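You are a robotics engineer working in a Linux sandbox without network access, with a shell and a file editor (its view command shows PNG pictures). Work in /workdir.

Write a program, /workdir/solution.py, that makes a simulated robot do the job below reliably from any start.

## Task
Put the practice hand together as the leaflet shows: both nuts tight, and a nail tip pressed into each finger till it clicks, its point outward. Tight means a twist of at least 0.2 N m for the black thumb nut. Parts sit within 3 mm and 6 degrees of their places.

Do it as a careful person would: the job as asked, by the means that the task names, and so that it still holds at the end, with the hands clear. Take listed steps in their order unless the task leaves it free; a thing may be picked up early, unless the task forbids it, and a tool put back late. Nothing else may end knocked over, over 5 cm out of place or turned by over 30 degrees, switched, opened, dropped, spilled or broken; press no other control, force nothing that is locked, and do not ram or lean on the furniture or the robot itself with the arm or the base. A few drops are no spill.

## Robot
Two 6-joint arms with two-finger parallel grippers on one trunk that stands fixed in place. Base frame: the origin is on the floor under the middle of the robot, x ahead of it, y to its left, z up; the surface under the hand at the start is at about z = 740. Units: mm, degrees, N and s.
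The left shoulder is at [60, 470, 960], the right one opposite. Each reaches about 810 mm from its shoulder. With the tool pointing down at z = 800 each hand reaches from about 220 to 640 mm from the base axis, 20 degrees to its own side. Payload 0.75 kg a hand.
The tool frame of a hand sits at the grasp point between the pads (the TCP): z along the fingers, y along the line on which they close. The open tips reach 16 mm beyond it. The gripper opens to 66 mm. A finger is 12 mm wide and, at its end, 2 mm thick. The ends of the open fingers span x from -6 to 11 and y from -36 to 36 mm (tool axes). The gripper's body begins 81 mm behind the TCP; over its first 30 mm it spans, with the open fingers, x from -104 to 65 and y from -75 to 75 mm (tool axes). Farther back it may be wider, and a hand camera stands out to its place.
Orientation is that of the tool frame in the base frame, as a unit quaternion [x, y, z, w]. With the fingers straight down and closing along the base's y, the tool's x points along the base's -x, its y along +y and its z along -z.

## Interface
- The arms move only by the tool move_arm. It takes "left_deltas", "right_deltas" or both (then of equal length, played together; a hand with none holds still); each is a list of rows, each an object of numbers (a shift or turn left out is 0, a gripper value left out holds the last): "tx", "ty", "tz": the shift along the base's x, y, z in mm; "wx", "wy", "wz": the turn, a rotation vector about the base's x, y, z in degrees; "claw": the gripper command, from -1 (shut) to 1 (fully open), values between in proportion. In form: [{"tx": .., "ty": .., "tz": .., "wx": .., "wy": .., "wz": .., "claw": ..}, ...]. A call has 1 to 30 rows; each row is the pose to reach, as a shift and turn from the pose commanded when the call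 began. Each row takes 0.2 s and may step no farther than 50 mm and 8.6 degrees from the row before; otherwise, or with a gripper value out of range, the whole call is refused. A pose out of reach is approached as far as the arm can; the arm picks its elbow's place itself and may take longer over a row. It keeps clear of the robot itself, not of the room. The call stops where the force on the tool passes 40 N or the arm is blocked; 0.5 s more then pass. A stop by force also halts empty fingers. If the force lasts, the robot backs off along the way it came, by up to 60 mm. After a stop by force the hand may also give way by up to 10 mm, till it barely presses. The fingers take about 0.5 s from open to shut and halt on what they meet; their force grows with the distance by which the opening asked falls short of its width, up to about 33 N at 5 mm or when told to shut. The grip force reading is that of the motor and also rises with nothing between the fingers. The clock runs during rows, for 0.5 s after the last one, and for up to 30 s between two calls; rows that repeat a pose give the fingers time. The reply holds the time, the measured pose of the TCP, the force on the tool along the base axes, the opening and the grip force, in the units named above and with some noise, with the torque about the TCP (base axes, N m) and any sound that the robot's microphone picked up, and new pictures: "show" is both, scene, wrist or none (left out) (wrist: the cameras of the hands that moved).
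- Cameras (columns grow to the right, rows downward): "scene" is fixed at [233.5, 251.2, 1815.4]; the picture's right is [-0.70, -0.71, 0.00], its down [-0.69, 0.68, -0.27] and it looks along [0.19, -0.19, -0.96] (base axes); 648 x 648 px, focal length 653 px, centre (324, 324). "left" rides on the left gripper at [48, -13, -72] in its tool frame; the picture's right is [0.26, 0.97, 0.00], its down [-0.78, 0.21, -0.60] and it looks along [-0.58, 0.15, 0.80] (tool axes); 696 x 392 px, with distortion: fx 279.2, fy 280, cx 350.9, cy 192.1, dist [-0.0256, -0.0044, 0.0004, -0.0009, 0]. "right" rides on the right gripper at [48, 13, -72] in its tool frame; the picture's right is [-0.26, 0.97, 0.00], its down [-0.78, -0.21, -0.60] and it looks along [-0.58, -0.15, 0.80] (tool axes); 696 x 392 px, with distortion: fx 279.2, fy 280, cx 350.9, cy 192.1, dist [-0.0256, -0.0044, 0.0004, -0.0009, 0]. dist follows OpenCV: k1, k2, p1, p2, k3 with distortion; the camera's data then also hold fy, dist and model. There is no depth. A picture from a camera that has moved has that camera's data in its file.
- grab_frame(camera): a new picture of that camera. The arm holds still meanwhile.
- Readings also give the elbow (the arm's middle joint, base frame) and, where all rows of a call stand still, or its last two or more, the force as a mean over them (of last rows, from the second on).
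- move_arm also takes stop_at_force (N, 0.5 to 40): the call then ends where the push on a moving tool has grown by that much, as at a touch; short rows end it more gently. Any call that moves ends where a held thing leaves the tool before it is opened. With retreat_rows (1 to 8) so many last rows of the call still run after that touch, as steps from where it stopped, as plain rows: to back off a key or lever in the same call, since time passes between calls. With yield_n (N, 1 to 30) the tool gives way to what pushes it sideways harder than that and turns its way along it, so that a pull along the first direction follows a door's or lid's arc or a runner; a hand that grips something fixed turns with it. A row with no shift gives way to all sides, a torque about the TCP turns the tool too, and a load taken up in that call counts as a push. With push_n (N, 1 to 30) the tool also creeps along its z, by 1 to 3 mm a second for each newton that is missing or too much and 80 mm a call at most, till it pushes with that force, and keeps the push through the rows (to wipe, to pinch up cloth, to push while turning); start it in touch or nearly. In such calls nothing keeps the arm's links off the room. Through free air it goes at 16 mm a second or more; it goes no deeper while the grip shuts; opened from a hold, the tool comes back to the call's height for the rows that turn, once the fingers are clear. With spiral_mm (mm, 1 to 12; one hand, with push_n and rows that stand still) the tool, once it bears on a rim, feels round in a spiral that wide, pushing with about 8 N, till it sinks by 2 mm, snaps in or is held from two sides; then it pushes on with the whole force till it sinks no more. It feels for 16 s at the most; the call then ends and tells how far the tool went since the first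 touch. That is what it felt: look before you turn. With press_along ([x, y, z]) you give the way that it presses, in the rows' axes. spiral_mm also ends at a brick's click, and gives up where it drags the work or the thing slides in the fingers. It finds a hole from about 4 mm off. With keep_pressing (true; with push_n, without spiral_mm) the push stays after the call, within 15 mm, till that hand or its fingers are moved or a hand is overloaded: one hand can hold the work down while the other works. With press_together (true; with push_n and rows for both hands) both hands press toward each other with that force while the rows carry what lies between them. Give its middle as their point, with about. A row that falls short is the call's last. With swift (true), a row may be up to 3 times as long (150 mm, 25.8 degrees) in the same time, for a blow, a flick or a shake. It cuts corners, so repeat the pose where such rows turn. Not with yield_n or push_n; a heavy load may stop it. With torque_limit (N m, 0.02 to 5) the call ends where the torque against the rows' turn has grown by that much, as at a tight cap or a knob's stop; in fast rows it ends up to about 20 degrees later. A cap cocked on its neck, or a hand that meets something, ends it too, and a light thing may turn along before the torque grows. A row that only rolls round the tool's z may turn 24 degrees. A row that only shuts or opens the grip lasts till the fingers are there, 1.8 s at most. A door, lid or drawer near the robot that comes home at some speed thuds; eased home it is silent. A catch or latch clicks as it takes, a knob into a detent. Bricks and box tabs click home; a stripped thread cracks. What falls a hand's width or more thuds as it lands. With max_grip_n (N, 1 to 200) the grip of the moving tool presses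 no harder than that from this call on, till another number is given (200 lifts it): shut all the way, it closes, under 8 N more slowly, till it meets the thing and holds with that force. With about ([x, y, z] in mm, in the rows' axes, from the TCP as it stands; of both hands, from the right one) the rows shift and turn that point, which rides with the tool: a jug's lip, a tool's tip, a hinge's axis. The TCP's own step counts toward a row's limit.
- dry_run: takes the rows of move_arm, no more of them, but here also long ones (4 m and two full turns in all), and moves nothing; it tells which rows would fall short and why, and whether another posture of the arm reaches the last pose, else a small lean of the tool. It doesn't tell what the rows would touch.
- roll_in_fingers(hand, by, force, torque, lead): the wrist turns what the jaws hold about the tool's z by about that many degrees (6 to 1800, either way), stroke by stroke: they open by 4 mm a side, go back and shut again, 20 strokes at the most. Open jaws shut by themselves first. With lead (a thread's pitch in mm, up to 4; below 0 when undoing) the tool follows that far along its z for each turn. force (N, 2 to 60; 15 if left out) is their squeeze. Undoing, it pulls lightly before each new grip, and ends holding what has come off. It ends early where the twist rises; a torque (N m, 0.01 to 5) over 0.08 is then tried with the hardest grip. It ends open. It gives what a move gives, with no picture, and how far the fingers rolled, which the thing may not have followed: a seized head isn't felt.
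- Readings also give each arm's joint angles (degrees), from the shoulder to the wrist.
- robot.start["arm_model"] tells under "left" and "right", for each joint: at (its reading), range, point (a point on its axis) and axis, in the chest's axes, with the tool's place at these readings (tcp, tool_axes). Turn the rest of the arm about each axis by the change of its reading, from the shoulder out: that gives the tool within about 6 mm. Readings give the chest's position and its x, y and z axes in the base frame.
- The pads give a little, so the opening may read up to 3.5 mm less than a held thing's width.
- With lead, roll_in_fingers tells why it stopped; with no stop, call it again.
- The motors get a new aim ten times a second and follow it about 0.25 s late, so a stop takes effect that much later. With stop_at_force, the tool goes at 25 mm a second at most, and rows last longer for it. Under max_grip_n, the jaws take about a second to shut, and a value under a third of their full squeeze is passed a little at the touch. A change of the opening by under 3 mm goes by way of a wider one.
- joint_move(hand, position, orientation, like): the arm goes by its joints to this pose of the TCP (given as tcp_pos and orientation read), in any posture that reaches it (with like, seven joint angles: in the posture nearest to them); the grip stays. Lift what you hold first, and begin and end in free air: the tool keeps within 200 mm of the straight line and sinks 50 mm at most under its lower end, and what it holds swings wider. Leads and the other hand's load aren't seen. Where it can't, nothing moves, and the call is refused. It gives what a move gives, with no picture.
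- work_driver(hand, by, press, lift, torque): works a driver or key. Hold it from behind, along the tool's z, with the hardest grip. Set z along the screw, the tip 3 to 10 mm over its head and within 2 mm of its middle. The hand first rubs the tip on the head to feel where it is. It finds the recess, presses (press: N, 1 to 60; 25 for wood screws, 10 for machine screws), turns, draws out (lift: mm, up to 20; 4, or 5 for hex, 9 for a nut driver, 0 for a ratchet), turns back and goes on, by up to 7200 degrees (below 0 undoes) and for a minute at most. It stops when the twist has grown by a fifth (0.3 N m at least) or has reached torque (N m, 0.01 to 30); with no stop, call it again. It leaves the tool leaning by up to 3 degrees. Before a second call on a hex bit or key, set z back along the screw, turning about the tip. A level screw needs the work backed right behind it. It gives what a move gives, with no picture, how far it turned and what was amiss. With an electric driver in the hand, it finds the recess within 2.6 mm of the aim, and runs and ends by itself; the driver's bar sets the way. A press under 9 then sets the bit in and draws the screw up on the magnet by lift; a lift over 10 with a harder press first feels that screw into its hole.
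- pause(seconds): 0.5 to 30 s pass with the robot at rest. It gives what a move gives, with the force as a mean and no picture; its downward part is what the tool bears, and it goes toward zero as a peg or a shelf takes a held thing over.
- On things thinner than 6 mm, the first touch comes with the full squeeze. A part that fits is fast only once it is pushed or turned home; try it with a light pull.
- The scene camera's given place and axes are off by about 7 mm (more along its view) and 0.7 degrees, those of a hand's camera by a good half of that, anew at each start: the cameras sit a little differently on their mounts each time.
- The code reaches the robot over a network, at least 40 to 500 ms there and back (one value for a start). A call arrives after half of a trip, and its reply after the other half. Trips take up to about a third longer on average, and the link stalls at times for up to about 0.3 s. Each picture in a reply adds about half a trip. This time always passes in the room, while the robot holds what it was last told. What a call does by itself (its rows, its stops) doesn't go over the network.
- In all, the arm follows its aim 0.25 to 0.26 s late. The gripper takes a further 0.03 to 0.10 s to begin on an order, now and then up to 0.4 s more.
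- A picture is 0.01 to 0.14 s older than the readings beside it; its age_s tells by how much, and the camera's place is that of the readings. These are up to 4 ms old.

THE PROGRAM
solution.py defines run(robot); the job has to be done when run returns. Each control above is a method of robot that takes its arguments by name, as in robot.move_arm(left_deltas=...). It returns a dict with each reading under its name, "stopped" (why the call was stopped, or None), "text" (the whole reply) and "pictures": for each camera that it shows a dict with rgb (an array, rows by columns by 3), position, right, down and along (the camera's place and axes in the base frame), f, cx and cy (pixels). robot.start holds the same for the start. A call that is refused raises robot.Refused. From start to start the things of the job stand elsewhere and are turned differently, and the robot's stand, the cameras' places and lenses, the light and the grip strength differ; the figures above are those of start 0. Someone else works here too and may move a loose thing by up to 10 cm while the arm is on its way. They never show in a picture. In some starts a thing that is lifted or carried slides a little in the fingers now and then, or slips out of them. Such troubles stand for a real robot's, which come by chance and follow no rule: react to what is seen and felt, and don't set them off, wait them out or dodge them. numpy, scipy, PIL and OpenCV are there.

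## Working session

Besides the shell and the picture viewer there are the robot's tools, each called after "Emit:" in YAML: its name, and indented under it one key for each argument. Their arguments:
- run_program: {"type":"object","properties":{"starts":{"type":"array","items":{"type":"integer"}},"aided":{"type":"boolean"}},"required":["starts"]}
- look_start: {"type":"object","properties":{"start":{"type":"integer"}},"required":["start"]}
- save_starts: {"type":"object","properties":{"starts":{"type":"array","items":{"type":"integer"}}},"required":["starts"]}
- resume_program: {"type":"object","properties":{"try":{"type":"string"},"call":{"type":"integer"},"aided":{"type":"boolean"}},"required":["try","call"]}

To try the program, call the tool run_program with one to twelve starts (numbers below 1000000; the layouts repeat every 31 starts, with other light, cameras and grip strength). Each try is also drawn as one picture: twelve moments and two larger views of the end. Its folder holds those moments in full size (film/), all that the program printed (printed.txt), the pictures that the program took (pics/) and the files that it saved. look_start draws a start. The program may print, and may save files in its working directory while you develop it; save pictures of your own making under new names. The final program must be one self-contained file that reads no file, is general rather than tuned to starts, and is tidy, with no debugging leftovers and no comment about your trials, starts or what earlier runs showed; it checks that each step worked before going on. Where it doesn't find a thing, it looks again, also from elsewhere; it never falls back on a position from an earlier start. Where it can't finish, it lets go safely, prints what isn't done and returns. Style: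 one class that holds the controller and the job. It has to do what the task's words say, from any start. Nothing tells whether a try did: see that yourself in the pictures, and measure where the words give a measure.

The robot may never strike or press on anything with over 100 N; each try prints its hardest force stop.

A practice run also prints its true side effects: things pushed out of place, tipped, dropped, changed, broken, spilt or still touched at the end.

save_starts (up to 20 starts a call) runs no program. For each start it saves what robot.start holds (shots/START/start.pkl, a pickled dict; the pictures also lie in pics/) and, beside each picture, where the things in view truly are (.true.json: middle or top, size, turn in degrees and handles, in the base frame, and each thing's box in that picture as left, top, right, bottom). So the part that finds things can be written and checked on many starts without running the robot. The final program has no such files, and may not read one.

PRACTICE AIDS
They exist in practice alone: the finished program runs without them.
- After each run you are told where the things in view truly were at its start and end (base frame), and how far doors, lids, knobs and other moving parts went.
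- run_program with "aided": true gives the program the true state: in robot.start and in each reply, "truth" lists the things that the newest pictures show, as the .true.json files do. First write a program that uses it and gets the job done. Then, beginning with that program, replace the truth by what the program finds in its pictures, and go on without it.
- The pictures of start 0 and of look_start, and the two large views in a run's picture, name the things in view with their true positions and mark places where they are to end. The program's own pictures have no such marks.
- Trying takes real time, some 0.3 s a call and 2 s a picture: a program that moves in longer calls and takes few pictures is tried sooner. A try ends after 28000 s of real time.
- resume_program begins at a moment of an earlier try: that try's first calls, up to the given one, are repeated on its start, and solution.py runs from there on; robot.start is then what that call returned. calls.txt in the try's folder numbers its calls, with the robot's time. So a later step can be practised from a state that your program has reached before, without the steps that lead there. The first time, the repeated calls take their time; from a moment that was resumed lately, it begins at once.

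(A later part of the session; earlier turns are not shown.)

```bash
cd /workdir && cat dev/p2_vision.py dev/p3_models.py
```

```text
# ---------------------------------------------------------------- fitting shapes to pictures

TABLE, BLUE, WHITE, SKIN, PURPLE, RED, BLACK, HOLE, STEEL, JAW = range(10)
TINTS = np.array([[170, 170, 170], [85, 115, 155], [200, 200, 200], [205, 160, 138], [105, 72, 150],
                  [165, 30, 38], [35, 35, 38], [25, 22, 22], [110, 110, 110], [18, 18, 18]], float)


def contrast_table():
    """For each pair of tints, the colour direction that tells them apart whatever the shading."""
    step = TINTS[:, None] - TINTS[None]
    grey = step.mean(axis=2, keepdims=True)
    dark = TINTS.max(axis=1) < 50
    share = np.where(dark[:, None] | dark[None], 1.0, 0.08)[..., None]
    table = unit(step - grey + share * grey + 1e-6)
    either_way = (norm(step - grey, axis=2) < 15) & (dark[:, None] == dark[None])
    table[either_way] = 3 ** -0.5
    return table, either_way


CONTRAST, EITHER_WAY = contrast_table()


def shape(*pieces):
    """A rigid body made of convex pieces, each given as (tint, corner points)."""
    planes, starts, ends, faces, owner = [], [], [], [], []
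    for index, (_, points) in enumerate(pieces):
        hull = ConvexHull(points)
        starts.append(sum(map(len, planes)))
        planes.append(np.unique(hull.equations.round(4), axis=0))
        face, slot = np.nonzero(hull.neighbors > np.arange(len(hull.neighbors))[:, None])
        pair = np.stack([hull.equations[face, :3], hull.equations[hull.neighbors[face, slot], :3]], axis=1)
        corners = np.stack([hull.simplices[face, (slot + 1) % 3], hull.simplices[face, (slot + 2) % 3]], axis=1)
        for (a, b), normals in zip(hull.points[corners], pair):
            if normals[0] @ normals[1] < 0.99999:
                cuts = np.linspace(a, b, int(norm(b - a) / 12) + 2)
                ends += zip(cuts[:-1], cuts[1:])
                faces += [normals] * (len(cuts) - 1)
                owner += [index] * (len(cuts) - 1)
    points = np.vstack([points for _, points in pieces])
    middle = (points.min(axis=0) + points.max(axis=0)) / 2
    return Record(pieces=pieces, planes=np.vstack(planes).astype(np.float32), starts=np.array(starts),
                  ends=np.array(ends), faces=np.array(faces), owner=np.array(owner),
                  tints=np.array([tint for tint, _ in pieces]), points=points,
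                  samples=np.unique(np.reshape(ends, (-1, 3)).round(), axis=0),
                  middle=middle, half=np.ptp(points, axis=0) / 2, radius=norm(points - middle, axis=1).max())


def project(view, points):
    """Pixels and depths of points given in the base frame."""
    local = (np.asarray(points, float) - view.pose[:3, 3]) @ view.pose[:3, :3]
    depth = local[..., 2]
    return local[..., :2] / np.maximum(depth, 1)[..., None] * view.focal + view.centre, depth


def rays(view, pixels):
    """Lines of sight through pixels, scaled to a depth of one."""
    plane = (np.asarray(pixels, float) - view.centre) / view.focal
    return np.concatenate([plane, np.ones_like(plane[..., :1])], axis=-1) @ view.pose[:3, :3].T


def on_level(view, pixels, height):
    sight = rays(view, pixels)
    reach = (height - view.pose[2, 3]) / np.minimum(sight[..., 2:], -1e-3)
    return view.pose[:3, 3] + sight * reach


def sample(image, pixels):
    pixels = np.asarray(pixels, np.float32)
    grid = pixels.reshape(len(pixels), -1, 2)
    return cv2.remap(image, grid, None, cv2.INTER_LINEAR).reshape(pixels.shape[:-1] + image.shape[2:])


def cast(view, pixels, bodies):
    """For each pixel: depth, body, piece and tint of the nearest of the (shape, pose) bodies."""
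    sight, eye = rays(view, pixels), view.pose[:3, 3]
    heading = unit(sight)
    depth = np.full(len(sight), np.inf)
    body, piece, tint = np.full(len(sight), -1), np.full(len(sight), -1), np.full(len(sight), TABLE)
    for index, (form, frame) in enumerate(bodies):
        offset = carry(frame, form.middle) - eye
        near = np.nonzero(offset @ offset - np.maximum(heading @ offset, 0) ** 2 < form.radius ** 2)[0]
        if not len(near):
            continue
        gap = -(form.planes[:, :3] @ carry(inverse(frame), eye) + form.planes[:, 3]).astype(np.float32)
        slope = (sight[near] @ frame[:3, :3]).astype(np.float32) @ form.planes[:, :3].T
        slope[slope == 0] = 1e-9
        reach = gap / slope
        enter = np.maximum.reduceat(np.where(slope < 0, reach, 0), form.starts, axis=1)
        leave = np.minimum.reduceat(np.where(slope > 0, reach, 1e9), form.starts, axis=1)
        enter[enter >= leave] = np.inf
        closer = enter.min(axis=1) < depth[near]
        near, first = near[closer], enter.argmin(axis=1)[closer]
        depth[near], body[near], piece[near] = enter.min(axis=1)[closer], index, first
        tint[near] = form.tints[first]
    return depth, body, piece, tint


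def outline(view, form, frame, others, count=260):
    """Points on the edges of a body that ought to show in the picture, or None."""
    eye = carry(inverse(frame), view.pose[:3, 3])
    facing = np.einsum('ijk,ik->ij', form.faces, unit(eye - form.ends[:, 0]))
    rim = (facing[:, 0] > 0) != (facing[:, 1] > 0)
    sharp = np.einsum('ij,ij->i', form.faces[:, 0], form.faces[:, 1]) < 0.3
    crease = sharp & (facing.min(axis=1) > 0) & (form.faces[:, :, 2].max(axis=1) > 0.9)
    crease &= ~np.isin(form.tints[form.owner], (HOLE, JAW, STEEL))
    corners, depth = project(view, carry(frame, form.ends))
    size = np.array(view.rgb.shape[1::-1])
    framed = ((corners > -30) & (corners < size + 30)).all(axis=(1, 2)) & (depth.min(axis=1) > 20)
    chosen = np.nonzero((rim | crease) & framed)[0]
    if not len(chosen):
        return None
    length = norm(corners[chosen, 1] - corners[chosen, 0], axis=1) + 1e-9
    total = np.cumsum(length)
    marks = np.arange(0.5, total[-1], max(2.0, total[-1] / count))
    if not len(marks):
        return None
    slot = np.searchsorted(total, marks)
    edge, part = chosen[slot], ((total[slot] - marks) / length[slot])[:, None]
    points = form.ends[edge, 0] * part + form.ends[edge, 1] * (1 - part)
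    pixels, depth = project(view, carry(frame, points))
    normal = unit(corners[edge, 1] - corners[edge, 0]) @ [[0, 1], [-1, 0]]
    faces = form.faces[edge]
    top = faces[np.arange(len(edge)), faces[:, :, 2].argmax(axis=1)]
    outward = faces.sum(axis=1) - crease[edge, None] * 2 * top
    beyond = project(view, carry(frame, points + 0.1 * outward))[0] - pixels
    normal *= np.where((beyond * normal).sum(axis=1) < 0, -1, 1)[:, None]
    found = cast(view, np.vstack([pixels - 0.4 * normal, pixels + 1.5 * normal]), [(form, frame)] + others)
    (_, far), (body, next_body), (piece, next_piece), (tint, next_tint) = (np.split(a, 2) for a in found)
    same_piece = (next_body == 0) & (next_piece == piece)
    keep = (body == 0) & (piece == form.owner[edge]) & (crease[edge] == same_piece)
    keep &= same_piece | (far > depth - 4)
    keep &= same_piece | (tint != next_tint) | (far > depth + 6)
    keep &= sample(view.clear, pixels) > 0.99
    if keep.sum() < 6:
        return None
    return Record(points=points[keep], pixels=pixels[keep], normal=normal[keep], piece=piece[keep],
                  tint=tint[keep], colour=CONTRAST[tint, next_tint][keep],
                  faint=EITHER_WAY[tint, next_tint][keep])


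def peaks(response, steps, floor):
    """Places and heights of the three best maxima of each row."""
    left, middle, right = response[:, :-2], response[:, 1:-1], response[:, 2:]
    height = np.where((middle > left) & (middle >= right) & (middle > floor), middle, 0)
    place = steps[1:-1] + 0.5 * (right - left) / np.maximum(2 * middle - left - right, 1e-6) * (steps[1] - steps[0])
    best = np.argsort(-height, axis=1)[:, :3]
    height, place = np.take_along_axis(height, best, 1), np.take_along_axis(place, best, 1)
    return np.where(height > 0, place, 1e3), height


def cross_sections(view, marks, span, sides):
    """Steps across each mark, the colours met there and whether the picture is clear there."""
    steps = np.arange(-span - 1.5, span + 1.6, 0.5)
    across = marks.pixels[:, None] + steps[:, None] * marks.normal[:, None]
    along = (marks.normal @ [[0, 1], [-1, 0]])[:, None]
    colours = sum(sample(view.rgb, across + side * along) for side in sides) / len(sides)
    return steps, colours, sample(view.clear, across) > 0.99


def find_edges(view, marks, span):
    """Looks across each mark for the colour step that belongs there."""
    steps, colours, clear = cross_sections(view, marks, span, (-1, 0, 1))
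    profile = np.einsum('ijk,ik->ij', colours, marks.colour)
    drop = profile[:, :-4] + profile[:, 1:-3] - profile[:, 3:-1] - profile[:, 4:]
    drop = np.where(marks.faint[:, None], abs(drop), drop) * clear[:, 2:-2]
    marks.offset, height = peaks(drop, steps[2:-2], 7.0)
    marks.trust = np.minimum(height / 20, 1) * (height / np.maximum(height[:, :1], 1e-6)) ** 1.5
    marks.trust *= np.where(marks.faint, 0.6, 1)[:, None]
    return marks


def equations(view, marks, frame, about, width):
    """Normal equations for the twist about a point that puts a body's marks on the edges found."""
    rows = np.arange(len(marks.points))
    points = carry(frame, marks.points)
    pixels, depth = project(view, points)
    miss = marks.offset - ((pixels - marks.pixels) * marks.normal).sum(axis=1)[:, None]
    weight = marks.trust / (1 + (miss / width) ** 2) ** 2
    best = weight.argmax(axis=1)
    marks.miss = miss[rows, best]
    plane = (pixels - view.centre) / view.focal
    pull = np.c_[marks.normal, -(marks.normal * plane).sum(axis=1)] @ view.pose[:3, :3].T
    pull *= (view.focal / np.maximum(depth, 20))[:, None]
    slopes = np.c_[pull, np.cross(points - about, pull) * RAD]
    weighted = slopes.T * weight[rows, best] * min(1, 120 / len(rows)) / max(1, width) ** 2
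    return weighted @ slopes, weighted @ marks.miss


def fit(views, form, prior, spread, others=(), spans=(10, 4, 2.5)):
    """Fits a body to pictures. `spread` is the covariance of the prior pose's twist."""
    frame, stiffness = prior, np.linalg.inv(spread)
    for span in spans:
        seen = [(view, outline(view, form, frame, list(others))) for view in views]
        seen = [(view, find_edges(view, marks, span)) for view, marks in seen if marks]
        if not seen:
            return Record(pose=prior, spread=spread, score=0.0, count=0)
        for width in span * np.array([0.9, 0.6, 0.45, 0.35]):
            terms = [equations(view, marks, frame, frame[:3, 3], width) for view, marks in seen]
            certainty, pull = map(sum, zip(*terms))
            frame = twisted(frame, np.linalg.solve(certainty + stiffness,
                                                   pull + stiffness @ twist_between(frame, prior)))
    miss, tint, faint = (np.concatenate([getattr(marks, name) for _, marks in seen])
                         for name in ('miss', 'tint', 'faint'))
    weights = np.where(faint, 0.4, 1) / np.sqrt(np.bincount(tint)[tint])
    return Record(pose=frame, spread=np.linalg.inv(certainty + stiffness), count=len(miss),
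                  score=np.average(1 / (1 + (miss / 1.2) ** 4), weights=weights))


def loose(*sigmas):
    return np.diag(np.square(sigmas, dtype=float))


def lens_maps(picture):
    """Where each pixel of the undistorted picture lies in the raw one."""
    height, width = picture['rgb'].shape[:2]
    focal, cx, cy = picture['f'], picture['cx'], picture['cy']
    raw = np.array([[focal, 0, cx], [0, picture.get('fy', focal), cy], [0, 0, 1]])
    ideal = np.array([[focal, 0, cx], [0, focal, cy], [0, 0, 1]])
    bend = np.array(picture.get('dist', np.zeros(5)), float)
    return cv2.initUndistortRectifyMap(raw, bend, None, ideal, (width, height), cv2.CV_32FC1)


def camera_pose(picture):
    left, _, right = np.linalg.svd(np.array([picture['right'], picture['down'], picture['along']], float).T)
    return pose(picture['position'], left @ right)


def white_balance(rgb):
    """Channel gains that make the table and the other greyish things grey."""
    colours = cv2.blur(rgb.astype(np.float32), (5, 5))[::4, ::4].reshape(-1, 3) + 1
    colours = colours[(colours[:, 1] > 90) & (colours.max(axis=1) < 235)]
    cast_of = np.log(colours / colours[:, 1:2])
    middle = np.array([0.05, 0, -0.1])
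    for radius in (0.2, 0.1, 0.06):
        near = norm(cast_of - middle, axis=1) < radius
        if near.any():
            middle = np.median(cast_of[near], axis=0)
    return np.exp(-middle).astype(np.float32)


def make_view(picture, maps, gains):
    rgb = cv2.remap(picture['rgb'].astype(np.float32) * gains, *maps, cv2.INTER_CUBIC)
    clear = np.zeros(rgb.shape[:2], np.float32)
    clear[3:-3, 3:-3] = 1
    return Record(rgb=cv2.GaussianBlur(rgb, (0, 0), 0.6), clear=clear, pose=camera_pose(picture),
                  focal=float(picture['f']), centre=np.array([picture['cx'], picture['cy']]) - 0.5)




# ---------------------------------------------------------------- the things and their places
# A part's own frame has its origin in the middle of its underside and x toward the fingertips.

TABLE_TOP, MAT_TOP = 740.0, 746.0
MAT_SIZE, GRID_SIZE, GRID_CELLS = np.array([298.0, 778.5]), np.array([277.2, 757.6]), (14, 38)
TABLE_FRONT, TABLE_BACK, TABLE_SIDE = -200, 215, 640
STUDS, PINS, POST = [(-93, 10), (-27, 10)], [(82, -40), (82, 60)], (-2, -70)
PEGS = [(7, -36, -50), (59, -33, -15), (59, -11, -4.5), (59, 11, 5), (59, 33, 16.5)]
# Length, width and length of the white tang.
FINGERS = {'thumb': (82.5, 22, 36), 'long finger': (105.5, 19.2, 24), 'medium finger': (93.5, 18.3, 24),
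           'short finger': (80.5, 16.2, 24)}


def circle(radius, x=0.0, y=0.0, sides=24):
    angles = np.arange(sides) * 2 * np.pi / sides
    return np.c_[x + radius * np.cos(angles), y + radius * np.sin(angles)]


def oblong(length, width, x=0.0, y=0.0, yaw=0.0):
    corners = np.array([[1, 1], [-1, 1], [-1, -1], [1, -1]]) * [length / 2, width / 2]
    return corners @ rz(yaw)[:2, :2].T + [x, y]


def prism(plan, *heights):
    return np.vstack([np.c_[plan, np.full(len(plan), z)] for z in heights])


def block(length, width, height, bevel):
    return np.vstack([prism(oblong(length, width), bevel, height - bevel),
                      prism(oblong(length - 2 * bevel, width - 2 * bevel), 0, height)])


def hole(plan, height):
    return HOLE, np.vstack([prism(plan, height + 0.02), np.r_[plan.mean(axis=0), height - 0.3]])


def section(x, width, low, high):
    """A finger's cross-section: a box with well rounded corners."""
    ring = circle(1, sides=16) @ rz(11.25)[:2, :2]
    ring = np.sign(ring) * (abs(ring) / ring.max()) ** 0.62
    return np.c_[np.full(16, x), ring * [width / 2, (high - low) / 2] + [0, (high + low) / 2]]


def finger_shape(length, width, tang):
    root, tip, bed = -length / 2, length / 2, 0.93 * width
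    return shape((SKIN, np.vstack([section(root + tang, width, 0, 17.8), section(tip - 24, bed, 0, 14)])),
                 (SKIN, np.vstack([section(tip - 24, bed, 0, 11.2), section(tip - 9, 0.98 * bed, 0, 11.2),
                                   section(tip - 3, 0.78 * bed, 0.4, 11.1), section(tip, 0.38 * bed, 0.8, 11.1)])),
                 (WHITE, prism(oblong(tang + 1, 13.2, root + (tang + 1) / 2), 0, 8.1)),
                 hole(oblong(12.4, 4.3, root + 10), 8.1), hole(oblong(8.2, 3.0, tip - 12.5), 11.2))


def shell_pieces(top, *levels):
    """The outline and holes that both shells share, from (height, inset) levels."""
    wrist, hand = [], []
    for z, inset in levels:
        wrist += [prism(circle(10 - inset, x, y, 12), z) for x in (-59.1, -25) for y in (-18.3, 18.3)]
        hand += [prism(circle(10 - inset, 58.8, y, 12), z) for y in (-36.3, 36.3)]
        hand += [[(x, y - inset * np.sign(y), z) for x, y in
                  ((-31.4, 28.3), (5, 43.7), (17, 46.3), (-30.7, -28.3), (-4.6, -43.3), (5.4, -46.3))]]
    return [(SKIN, np.vstack(wrist)), (SKIN, np.vstack(hand))] + [hole(circle(3.35, x, 0, 12), top) for x in (-47, 19)]


def nail_shape():
    """The origin is where the peg leaves the shell."""
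    half = np.array([[-11, 1.2], [-8.8, 5.6], [-5.8, 6.9], [1.2, 7], [7.2, 6.7], [12.2, 5.3], [16.2, 2.7], [17.8, 0.7]])
    plan = np.vstack([half, half * [1, -1]])
    return shape((RED, np.vstack([prism(plan, 0, 2.7), prism(plan * [0.7, 0.3] + [1, 0], 4)])),
                 (RED, prism(oblong(8, 3), -6, 0.5)))


def disc_shape(tint, radius, height):
    bore = circle(3.35, sides=12)
    return shape((tint, prism(circle(radius), 0, height)), hole(bore, height), (HOLE, -hole(bore, 0)[1]))


MAT = shape((BLUE, prism(oblong(*MAT_SIZE), -6, 0)))
HOLDER = shape((STEEL, prism(oblong(18.5, 10.2), -12, -0.1)))
HOLDER_PLACES = [flat(-46.8, -150 - 50 * index, 12, 180) for index in range(5)]
FORMS = {
    'rest': shape((WHITE, block(241.7, 179.6, 12, 1.7)), (PURPLE, prism(circle(13.9, *POST), 12, 39)),
                  *[(STEEL, prism(circle(2.95, *place, 12), 12, 75)) for place in STUDS],
                  *[(STEEL, prism(circle(2.95, *place, 12), 12, 23.2)) for place in PINS]),
    'palm': shape(*shell_pieces(18.1, (0, 2.3), (2, 0), (10, 0)), (SKIN, prism(oblong(104.2, 43.2, -13, 2.6), 5, 18.1)),
                  *[(WHITE, prism(oblong(12, 4, *peg), 10, 16.8)) for peg in PEGS]),
    'dome': shape(*shell_pieces(14, (0, 0.2), (7.5, 0.2), (11, 1.7), (14, 6.7))),
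    'bolster': shape((PURPLE, block(135.5, 47.9, 28, 1.4))),
    **{name: finger_shape(*size) for name, size in FINGERS.items()},
    'riser': disc_shape(WHITE, 14.05, 18),
    'nut': disc_shape(BLACK, 12.85, 13),
    'nail': nail_shape(),
}
ROUND = ('riser', 'nut')
SYMMETRY = {'riser': 15, 'nut': 15, 'bolster': 180}

# The gripper in its tool frame. A jaw's y counts from the inside of its tip.
TIP = np.array([2.8, 0.0, 16.0])
BLADE = np.array([[x, y, 16] for x in (-1.9, 7.6) for y in (0.15, 2.3)] +
                 [[x, y, -38] for x in (-21.1, 19.6) for y in (5.4, 23.5)])
JAW_BASE = np.vstack([BLADE[4:], [[x, y, z] for x, z in ((25.7, -44.4), (29, -49), (29.4, -55), (23, -70), (-36, -80))
                                  for y in (7.5, 25)]])
JAWS = [(shape((JAW, BLADE * [1, side, 1])), side) for side in (1, -1)]
JAW_BASES = [(shape((JAW, JAW_BASE * [1, side, 1])), side) for side in (1, -1)]
GRIPPER = shape((JAW, prism(oblong(169, 150, -19.5), -125, -81)), (JAW, prism(oblong(52, 72, 57), -105, -60)))


def jaw_bodies(tool, opening, pieces):
    return [(form, tool @ pose([0, side * opening / 2, 0])) for form, side in pieces]


def gripper_bodies(tool, opening):
    return jaw_bodies(tool, opening, JAWS + JAW_BASES) + [(GRIPPER, tool)]
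```

```bash
cd /workdir && cat dev/p4_find.py dev/p5_plan.py
```

```text
# ---------------------------------------------------------------- finding things

VIEW_SLACK = loose(0.3, 0.3, 0.3, 0.07, 0.07, 0.07)
CELL = 1.5
MAP_CORNER = np.array([TABLE_FRONT - 20, -TABLE_SIDE])
MAP_SHAPE = (int(2 * TABLE_SIDE / CELL), int((TABLE_BACK + 70 - TABLE_FRONT) / CELL))


def colour_classes(rgb):
    """How much each pixel looks like blue, white, skin, purple and red, from 0 to 1."""
    red, green, blue = np.moveaxis(np.log(np.maximum(rgb, 0) + 12), -1, 0)

    def above(value, limit):
        return np.clip(0.5 + (value - limit) / 0.08, 0, 1)

    classes = {BLUE: above(blue - red, 0.26) * above(green - red, 0.07), RED: above(red - green, 0.72),
               PURPLE: above(red - green, 0.1) * above(blue - green, 0.22) * above(blue - red, -0.1)}
    classes[RED] *= 1 - classes[PURPLE]
    classes[SKIN] = above(red - green, 0.125) * above(red - blue, 0.2) * (1 - classes[RED])
    classes[WHITE] = np.clip(1 - sum(classes.values()), 0, 1)
    return classes


def find_mat(view):
    """The pose of the middle of the mat's top, from a picture that shows most of it."""
    blue = colour_classes(view.rgb * np.float32([1.1, 1, 1]))[BLUE] * (view.rgb[..., 2] > 50)
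    cells = np.stack(np.meshgrid(np.arange(-400, 400, 5), np.arange(-700, 700, 5), 0), axis=-1)[:, :, 0]
    best, guess = 0.2, None
    for yaw in range(-30, 31, 2):
        frame = flat(500, 0, MAT_TOP, yaw)
        share = cv2.blur(sample(blue, project(view, carry(frame, cells))[0]), tuple((MAT_SIZE / 5).astype(int)))
        if share.max() > best:
            best, guess = share.max(), frame @ pose(cells.reshape(-1, 3)[share.argmax()])
    if guess is None:
        return None
    return fit([view], MAT, guess, loose(40, 40, 0.001, 0.001, 0.001, 4), spans=(25, 10, 5)).pose


def grid_marks(view, mat, span):
    """Marks on the lines printed on the mat, with the light ridges found beside them."""
    points, ways = [], []
    for axis in (0, 1):
        ticks = [np.linspace(-size / 2, size / 2, 2 * cells + 1)[int(index == axis)::2]
                 for index, (size, cells) in enumerate(zip(GRID_SIZE, GRID_CELLS))]
        points.append(np.stack(np.meshgrid(*ticks, 0), axis=-1).reshape(-1, 3))
        ways.append(np.tile(np.eye(3)[axis], (len(points[-1]), 1)))
    points, ways = np.vstack(points), np.vstack(ways)
    pixels, depth = project(view, carry(mat, points))
    steep = unit(view.pose[:3, 3] - carry(mat, points))[:, 2] > 0.6
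    keep = steep & (depth > 30) & (sample(view.clear, pixels) > 0.99)
    if keep.sum() < 10:
        return None
    along = project(view, carry(mat, points + ways))[0] - pixels
    marks = Record(points=points[keep], pixels=pixels[keep], normal=unit(along[keep]) @ [[0, 1], [-1, 0]])
    steps, colours, clear = cross_sections(view, marks, span, np.linspace(-5, 5, 7))
    light = colours.mean(axis=2)
    bare = ((colour_classes(colours)[BLUE] > 0.5) & clear).all(axis=1, keepdims=True)
    ridge = light[:, 3:-3] - (light[:, :-6] + light[:, 6:]) / 2
    marks.offset, height = peaks(ridge * bare, steps[3:-3], 1.0)
    marks.trust = np.minimum(height / 5, 1) * height / np.maximum(height[:, :1], 1e-6)
    return marks


def calibrate(arm, views, mat, span, with_grid=False):
    """Adjusts an arm's errors till its jaws and the mat lie in its pictures where they show."""
    mat_marks, jaw_marks = [], []
    for view in views:
        close = Record(**vars(view))
        close.pose, close.clear = camera_mount(arm, arm.errors), np.ones_like(view.clear)
        for form, frame in jaw_bodies(pose(), view.opening, JAWS):
            marks = outline(close, form, frame, jaw_bodies(pose(), view.opening, JAW_BASES), 100)
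            if marks:
                jaw_marks.append((close, find_edges(close, marks, min(span, 4) if mat is not None else span), frame))
        place_view(view, arm)
        if mat is not None:
            marks = outline(view, MAT, mat, [])
            lines = with_grid and grid_marks(view, mat, span)
            mat_marks += [(view, found) for found in (marks and find_edges(view, marks, span), lines) if found]
    for width in span * np.array([0.9, 0.6, 0.45, 0.35]):
        terms = []
        for view, marks, frame in jaw_marks:
            view.pose = camera_mount(arm, arm.errors)
            slopes = np.eye(len(arm.errors))[MOUNT]
            terms.append((slopes, len(jaw_marks) * loose(0.2, 0.2, 0.2, 0.2, 0.2, 0.2),
                          *equations(view, marks, frame, view.pose[:3, 3], width if mat is None else 1.2)))
        for view, marks in mat_marks:
            view.pose, slopes = camera_slopes(arm, arm.errors, view.joints)
            terms.append((slopes, VIEW_SLACK, *equations(view, marks, mat, view.pose[:3, 3], width)))
        certainty = np.diag(ERROR_SIGMAS ** -2)
        pull = -certainty @ arm.errors
        for slopes, slack, own_certainty, own_pull in terms:
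            damped = slopes.T @ np.linalg.inv(np.eye(6) + own_certainty @ slack)
            certainty, pull = certainty + damped @ own_certainty @ slopes, pull - damped @ own_pull
        arm.errors += np.linalg.solve(certainty, pull)
    return np.mean([np.mean(abs(marks.miss[marks.trust[:, 0] > 0.5]) < 1.5) for _, marks in mat_marks
                    if marks.trust.max() > 0.5] or 0)


def place_view(view, arm):
    """Gives a hand camera's picture its true pose, and blanks the jaws in it."""
    view.tool = true_tool(arm.shoulder, arm.errors, view.joints)
    view.pose = view.tool @ camera_mount(arm, arm.errors)
    covered = np.ones(view.clear.shape, np.uint8)
    covered[1:-1, 1:-1] = 0
    for form, frame in jaw_bodies(view.tool, view.opening, JAWS + JAW_BASES):
        corners = project(view, carry(frame, form.points))[0]
        cv2.fillConvexPoly(covered, cv2.convexHull(corners.round().astype(np.int32)), 1)
    view.clear = 1 - cv2.dilate(covered, np.ones((7, 7), np.uint8)).astype(np.float32)


def ground_under(mat, points):
    """Height of the mat or the table under each point."""
    local = carry(inverse(mat), points)[..., :2]
    return np.where((abs(local) < MAT_SIZE / 2).all(axis=-1), MAT_TOP, TABLE_TOP)


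def colour_maps(views, mat, height):
    """The table from above, as a map for each tint: 1 where it shows, -1 where it doesn't, 0 unseen."""
    cells = np.stack(np.meshgrid(*map(np.arange, MAP_SHAPE[::-1])), axis=-1) * CELL + MAP_CORNER
    points = carry(mat, np.dstack([cells, np.zeros(MAP_SHAPE)]))
    points[..., 2] = cv2.blur(ground_under(mat, points), (15, 15)) + height
    maps, total = {}, np.full(MAP_SHAPE, 1e-12, np.float32)
    for view in views:
        pixels, depth = project(view, points)
        sight = points - view.pose[:3, 3]
        floor = cells[..., 0] - sight @ mat[:3, 0] * height / sight[..., 2] < TABLE_FRONT
        seen = (sample(view.clear, pixels) > 0.99) & (depth > 30)
        weight = (seen * (-sight[..., 2] / norm(sight, axis=2)) ** 16 * (200 / sight[..., 2]) ** 4).astype(np.float32)
        rgb = sample(view.rgb, pixels)
        classes = colour_classes(rgb)
        classes[SKIN] *= ~floor
        light = rgb.max(axis=2) + 5
        for tint, size, limit in ((HOLE, 7, 0.25), (BLACK, 27, 0.3)):
            around = cv2.morphologyEx(light, cv2.MORPH_CLOSE, np.ones((size, size), np.uint8))
            classes[tint] = np.clip((1 - light / around - limit) / 0.2, 0, 1)
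        classes[BLACK] *= 1 - classes[BLUE] - classes[PURPLE] - classes[RED]
        classes[WHITE] *= 1 - classes[BLACK]
        for tint, share in classes.items():
            maps[tint] = maps.get(tint, 0) + weight * (2 * share - 1)
        total += weight
    return {tint: (votes / total).astype(np.float32) for tint, votes in maps.items()}


def stencils(form, axes, cell):
    """Weights over a body seen from above, for each tint. They sum to one on a perfect match."""
    half = int((norm(form.points[:, :2], axis=1).max() + 9) / cell)
    canvas = np.zeros((2 * half + 1, 2 * half + 1), np.uint8)
    for tint, points in sorted(form.pieces, key=lambda piece: (piece[1] @ axes[2]).max()):
        corners = ((points @ axes[:2].T / cell + half) * 16).round().astype(np.int32)
        cv2.fillConvexPoly(canvas, cv2.convexHull(corners), int(tint), shift=4)
    masks = {tint: canvas == tint for tint in set(form.tints) - {STEEL}}
    weights = {tint: mask / np.sqrt(mask.sum()) for tint, mask in masks.items() if mask.any()}
    ring = (cv2.dilate(canvas, np.ones((7, 7), np.uint8)) > 0) & (canvas == 0)
    if form is not FORMS['riser']:
        weights[form.tints[0]] -= ring / np.sqrt(ring.sum())
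    total = sum(abs(weight).sum() for weight in weights.values())
    return {tint: (weight / total).astype(np.float32) for tint, weight in weights.items()}


def likely_places(maps, mat, kind, count):
    """The poses on the table at which a kind of thing matches the colour maps best."""
    form = FORMS[kind]
    coarse = 1 + int(form.radius / 65)
    maps = {tint: np.ascontiguousarray(cv2.blur(maps[tint], (coarse | 1,) * 2)[::coarse, ::coarse])
            for tint in set(form.tints) - {STEEL}}
    best, heading = 0, 0
    for yaw in range(0, 360, 360 if kind in ROUND else 6):
        score = sum(cv2.filter2D(maps[tint], -1, weights, borderType=cv2.BORDER_CONSTANT)
                    for tint, weights in stencils(form, rz(yaw), CELL * coarse).items())
        best, heading = np.maximum(best, score), np.where(score > best, yaw, heading)
    places = []
    while len(places) < count and best.max() > 0.4:
        row, column = np.unravel_index(best.argmax(), best.shape)
        places.append(mat @ flat(*(np.array([column, row]) * CELL * coarse + MAP_CORNER), 0, heading[row, column]))
        cv2.circle(best, (int(column), int(row)), 13, 0, -1)
    return places


def lying_poses(form, mat, frame):
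    """The ways in which a body may lie here, flat or tipped over the mat's edge, each with its spread."""
    points = carry(frame, form.points)
    ways = [(shifted(frame, UP * (ground - points[:, 2].min())), loose(6, 6, 0.5, 0.3, 0.3, 6))
            for ground in np.unique(ground_under(mat, points))]
    if len(ways) == 1:
        return ways
    middle = carry(frame, form.middle)
    local = carry(inverse(mat), middle)[:2]
    axis = np.argmax(abs(local) - MAT_SIZE / 2)
    outward = mat[:3, axis] * np.sign(local[axis])
    overhang = abs(local[axis]) - MAT_SIZE[axis] / 2
    extent = ((points - middle) @ outward).max()
    ways = [way for way, possible in zip(ways, (overhang > extent - 6, overhang < 0.2 * extent + 4)) if possible]
    for lying in {max(extent + overhang + change, 9) for change in ((-6, 0) if extent < 25 else (0,))}:
        if lying > 0.6 * extent:
            axes = turn(np.cross(UP, outward) * np.arcsin((MAT_TOP - TABLE_TOP) / lying) / RAD)
            tipped = pose(middle, axes) @ shifted(frame, -middle)
            lowest = carry(tipped, form.points)[:, 2].min()
            ways.append((shifted(tipped, UP * (TABLE_TOP - lowest)), loose(6, 6, 1.2, 6, 6, 6)))
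    return ways


def best_views(views, form, frame, count):
    """The pictures that show a body best."""
    def worth(view):
        pixels, depth = project(view, carry(frame, form.points))
        shown = ((sample(view.clear, pixels) > 0.99) & (depth > 20)).mean()
        sight = view.pose[:3, 3] - frame[:3, 3]
        return shown ** 2 * sight[2] / norm(sight) ** 2

    return [view for view in sorted(views, key=worth, reverse=True)[:count] if worth(view) > 0]


def gap(first, second, enough=25.0):
    """About how far apart two (shape, pose) bodies are; below zero if they overlap."""
    apart = norm(carry(first[1], first[0].middle) - carry(second[1], second[0].middle))
    if apart > first[0].radius + second[0].radius + enough:
        return enough
    least = enough
    for (form, frame), (other, other_frame) in ((first, second), (second, first)):
        points = carry(inverse(other_frame) @ frame, form.samples)
        points = points[(abs(points - other.middle) < other.half + least).all(axis=1)]
        if len(points):
            heights = points @ other.planes[:, :3].T + other.planes[:, 3]
            least = min(least, np.maximum.reduceat(heights, other.starts, axis=1).min())
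    return least


# ---------------------------------------------------------------- the leaflet's steps and the grips

def leaflet_steps():
    """Each step seats a part on the rest or on an earlier step's part, from `entry` mm above its seat.

    `mouth` is the point of the part that has to meet its mate, and `span` how far its holes lie from there.
    """
    def step(name, kind, seat, entry, base=None, mouth=0.0, span=8.0):
        return Record(name=name, kind=kind, seat=seat, entry=entry, base=base, mouth=np.array([mouth, 0, 0]),
                      span=span, part=None)

    risers = [step(f'{name} riser', 'riser', flat(*stud, 12), 63.5) for name, stud in zip(('rear', 'front'), STUDS)]
    bolster = step('bolster', 'bolster', flat(82, 10, 12, 90), 11.5, span=50)
    palm = step('palm shell', 'palm', flat(-46, 10, 30), 45.5, mouth=-14, span=33)
    dome = step('domed shell', 'dome', flat(-46, 10, 48), 27.5, mouth=-14, span=33)
    nuts = [step(f'{name} nut', 'nut', flat(*stud, 62), 13.5) for name, stud in zip(('rear', 'front'), STUDS)]
    fingers, nails = [], []
    for (x, y, yaw), name, kind in zip(
            PEGS, ('thumb', 'index finger', 'middle finger', 'ring finger', 'little finger'),
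            ('thumb', 'medium finger', 'long finger', 'medium finger', 'short finger')):
        half = FINGERS[kind][0] / 2
        fingers.append(step(name, kind, flat(x, y, 10, yaw) @ flat(half - 10, 0, 0), 7.5, palm, mouth=10 - half))
        nails.append(step(f'nail of the {name}', 'nail', flat(half - 12.5, 0, 11.2), 6, fingers[-1]))
    return risers + [bolster, palm] + fingers + [dome] + nuts + nails


# Where the jaws' tips may pinch a part: point, direction along the jaws, width, and cost.
PINCHES = {
    'riser': [((0, 0, 8), yaw, 28, 0) for yaw in range(0, 180, 15)],
    'nut': [((0, 0, 6), yaw, 25.5, 0) for yaw in range(0, 180, 15)],
    'bolster': [((x, 0, 14), 0, 48, abs(x) / 40) for x in (0, -22, 22, -45, 45)],
    'palm': [((-40, 0, 5.5), 0, 56.5, 0), ((-52, 0, 5.5), 0, 56.5, 0.6), ((0, 2.6, 14), 0, 43.2, 0.6),
             ((25, 2.6, 14), 0, 43.2, 1)],
    'dome': [((-40, 0, 5), 0, 56.5, 0), ((-52, 0, 5), 0, 56.5, 0.6)],
    'thumb': [((6, 0, 8), 0, 22, 0)],
    'long finger': [((x, 0, 8), 0, 19, abs(x) / 30) for x in (-2, 12, -16)],
    'medium finger': [((x, 0, 8), 0, 18, abs(x) / 30) for x in (-1, 11, -13)],
    'short finger': [((x, 0, 8), 0, 16, abs(x) / 30) for x in (0, 7, -7)],
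    'nail': [((-0.5, 0, 0.5), 0, 14, 0)],
}


def grips_for(kind):
    """All grips on an upright part: tool poses in its frame, with their widths and costs."""
    leans = (0, -10, 10, -18, 18) + (() if kind == 'nail' else (-25, 25, -31, 31, -37, 37, 43))
    cants = (0, -9, 9, -18, 18, -27, 27) if kind in FINGERS else (0, -9, 9, -16, 16) if kind == 'bolster' else (0,)
    tip = TIP * [kind != 'nut', 1, 1]
    rows = [(pose(point, tool_axes(yaw + flip, lean, cant)) @ pose(-tip), width,
             cost + (lean / (15 if kind == 'nail' else 28)) ** 2 + abs(cant) / 6 + 0.4 * (flip and kind in FINGERS))
            for point, yaw, width, cost in PINCHES[kind] for flip in (0, 180) for lean in leans for cant in cants]
    return Record(**dict(zip(('tools', 'widths', 'costs'), map(np.array, zip(*rows)))))


GRIPS = {kind: grips_for(kind) for kind in PINCHES}

# Where an arm looks first: point on its half of the mat, distance, heading of the camera, opening of the jaws.
SURVEY = [(-110, 400, 290, 0, 66), (-90, 470, 280, -70, 20), (90, 470, 290, -110, 66), (60, 360, 250, -160, 20),
          (-60, 300, 270, -100, 20), (110, 240, 290, -50, 20), (-110, 170, 250, -20, 66), (90, 120, 270, -110, 20),
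          (-120, 30, 290, -140, 20), (70, 0, 310, -190, 20)]
```

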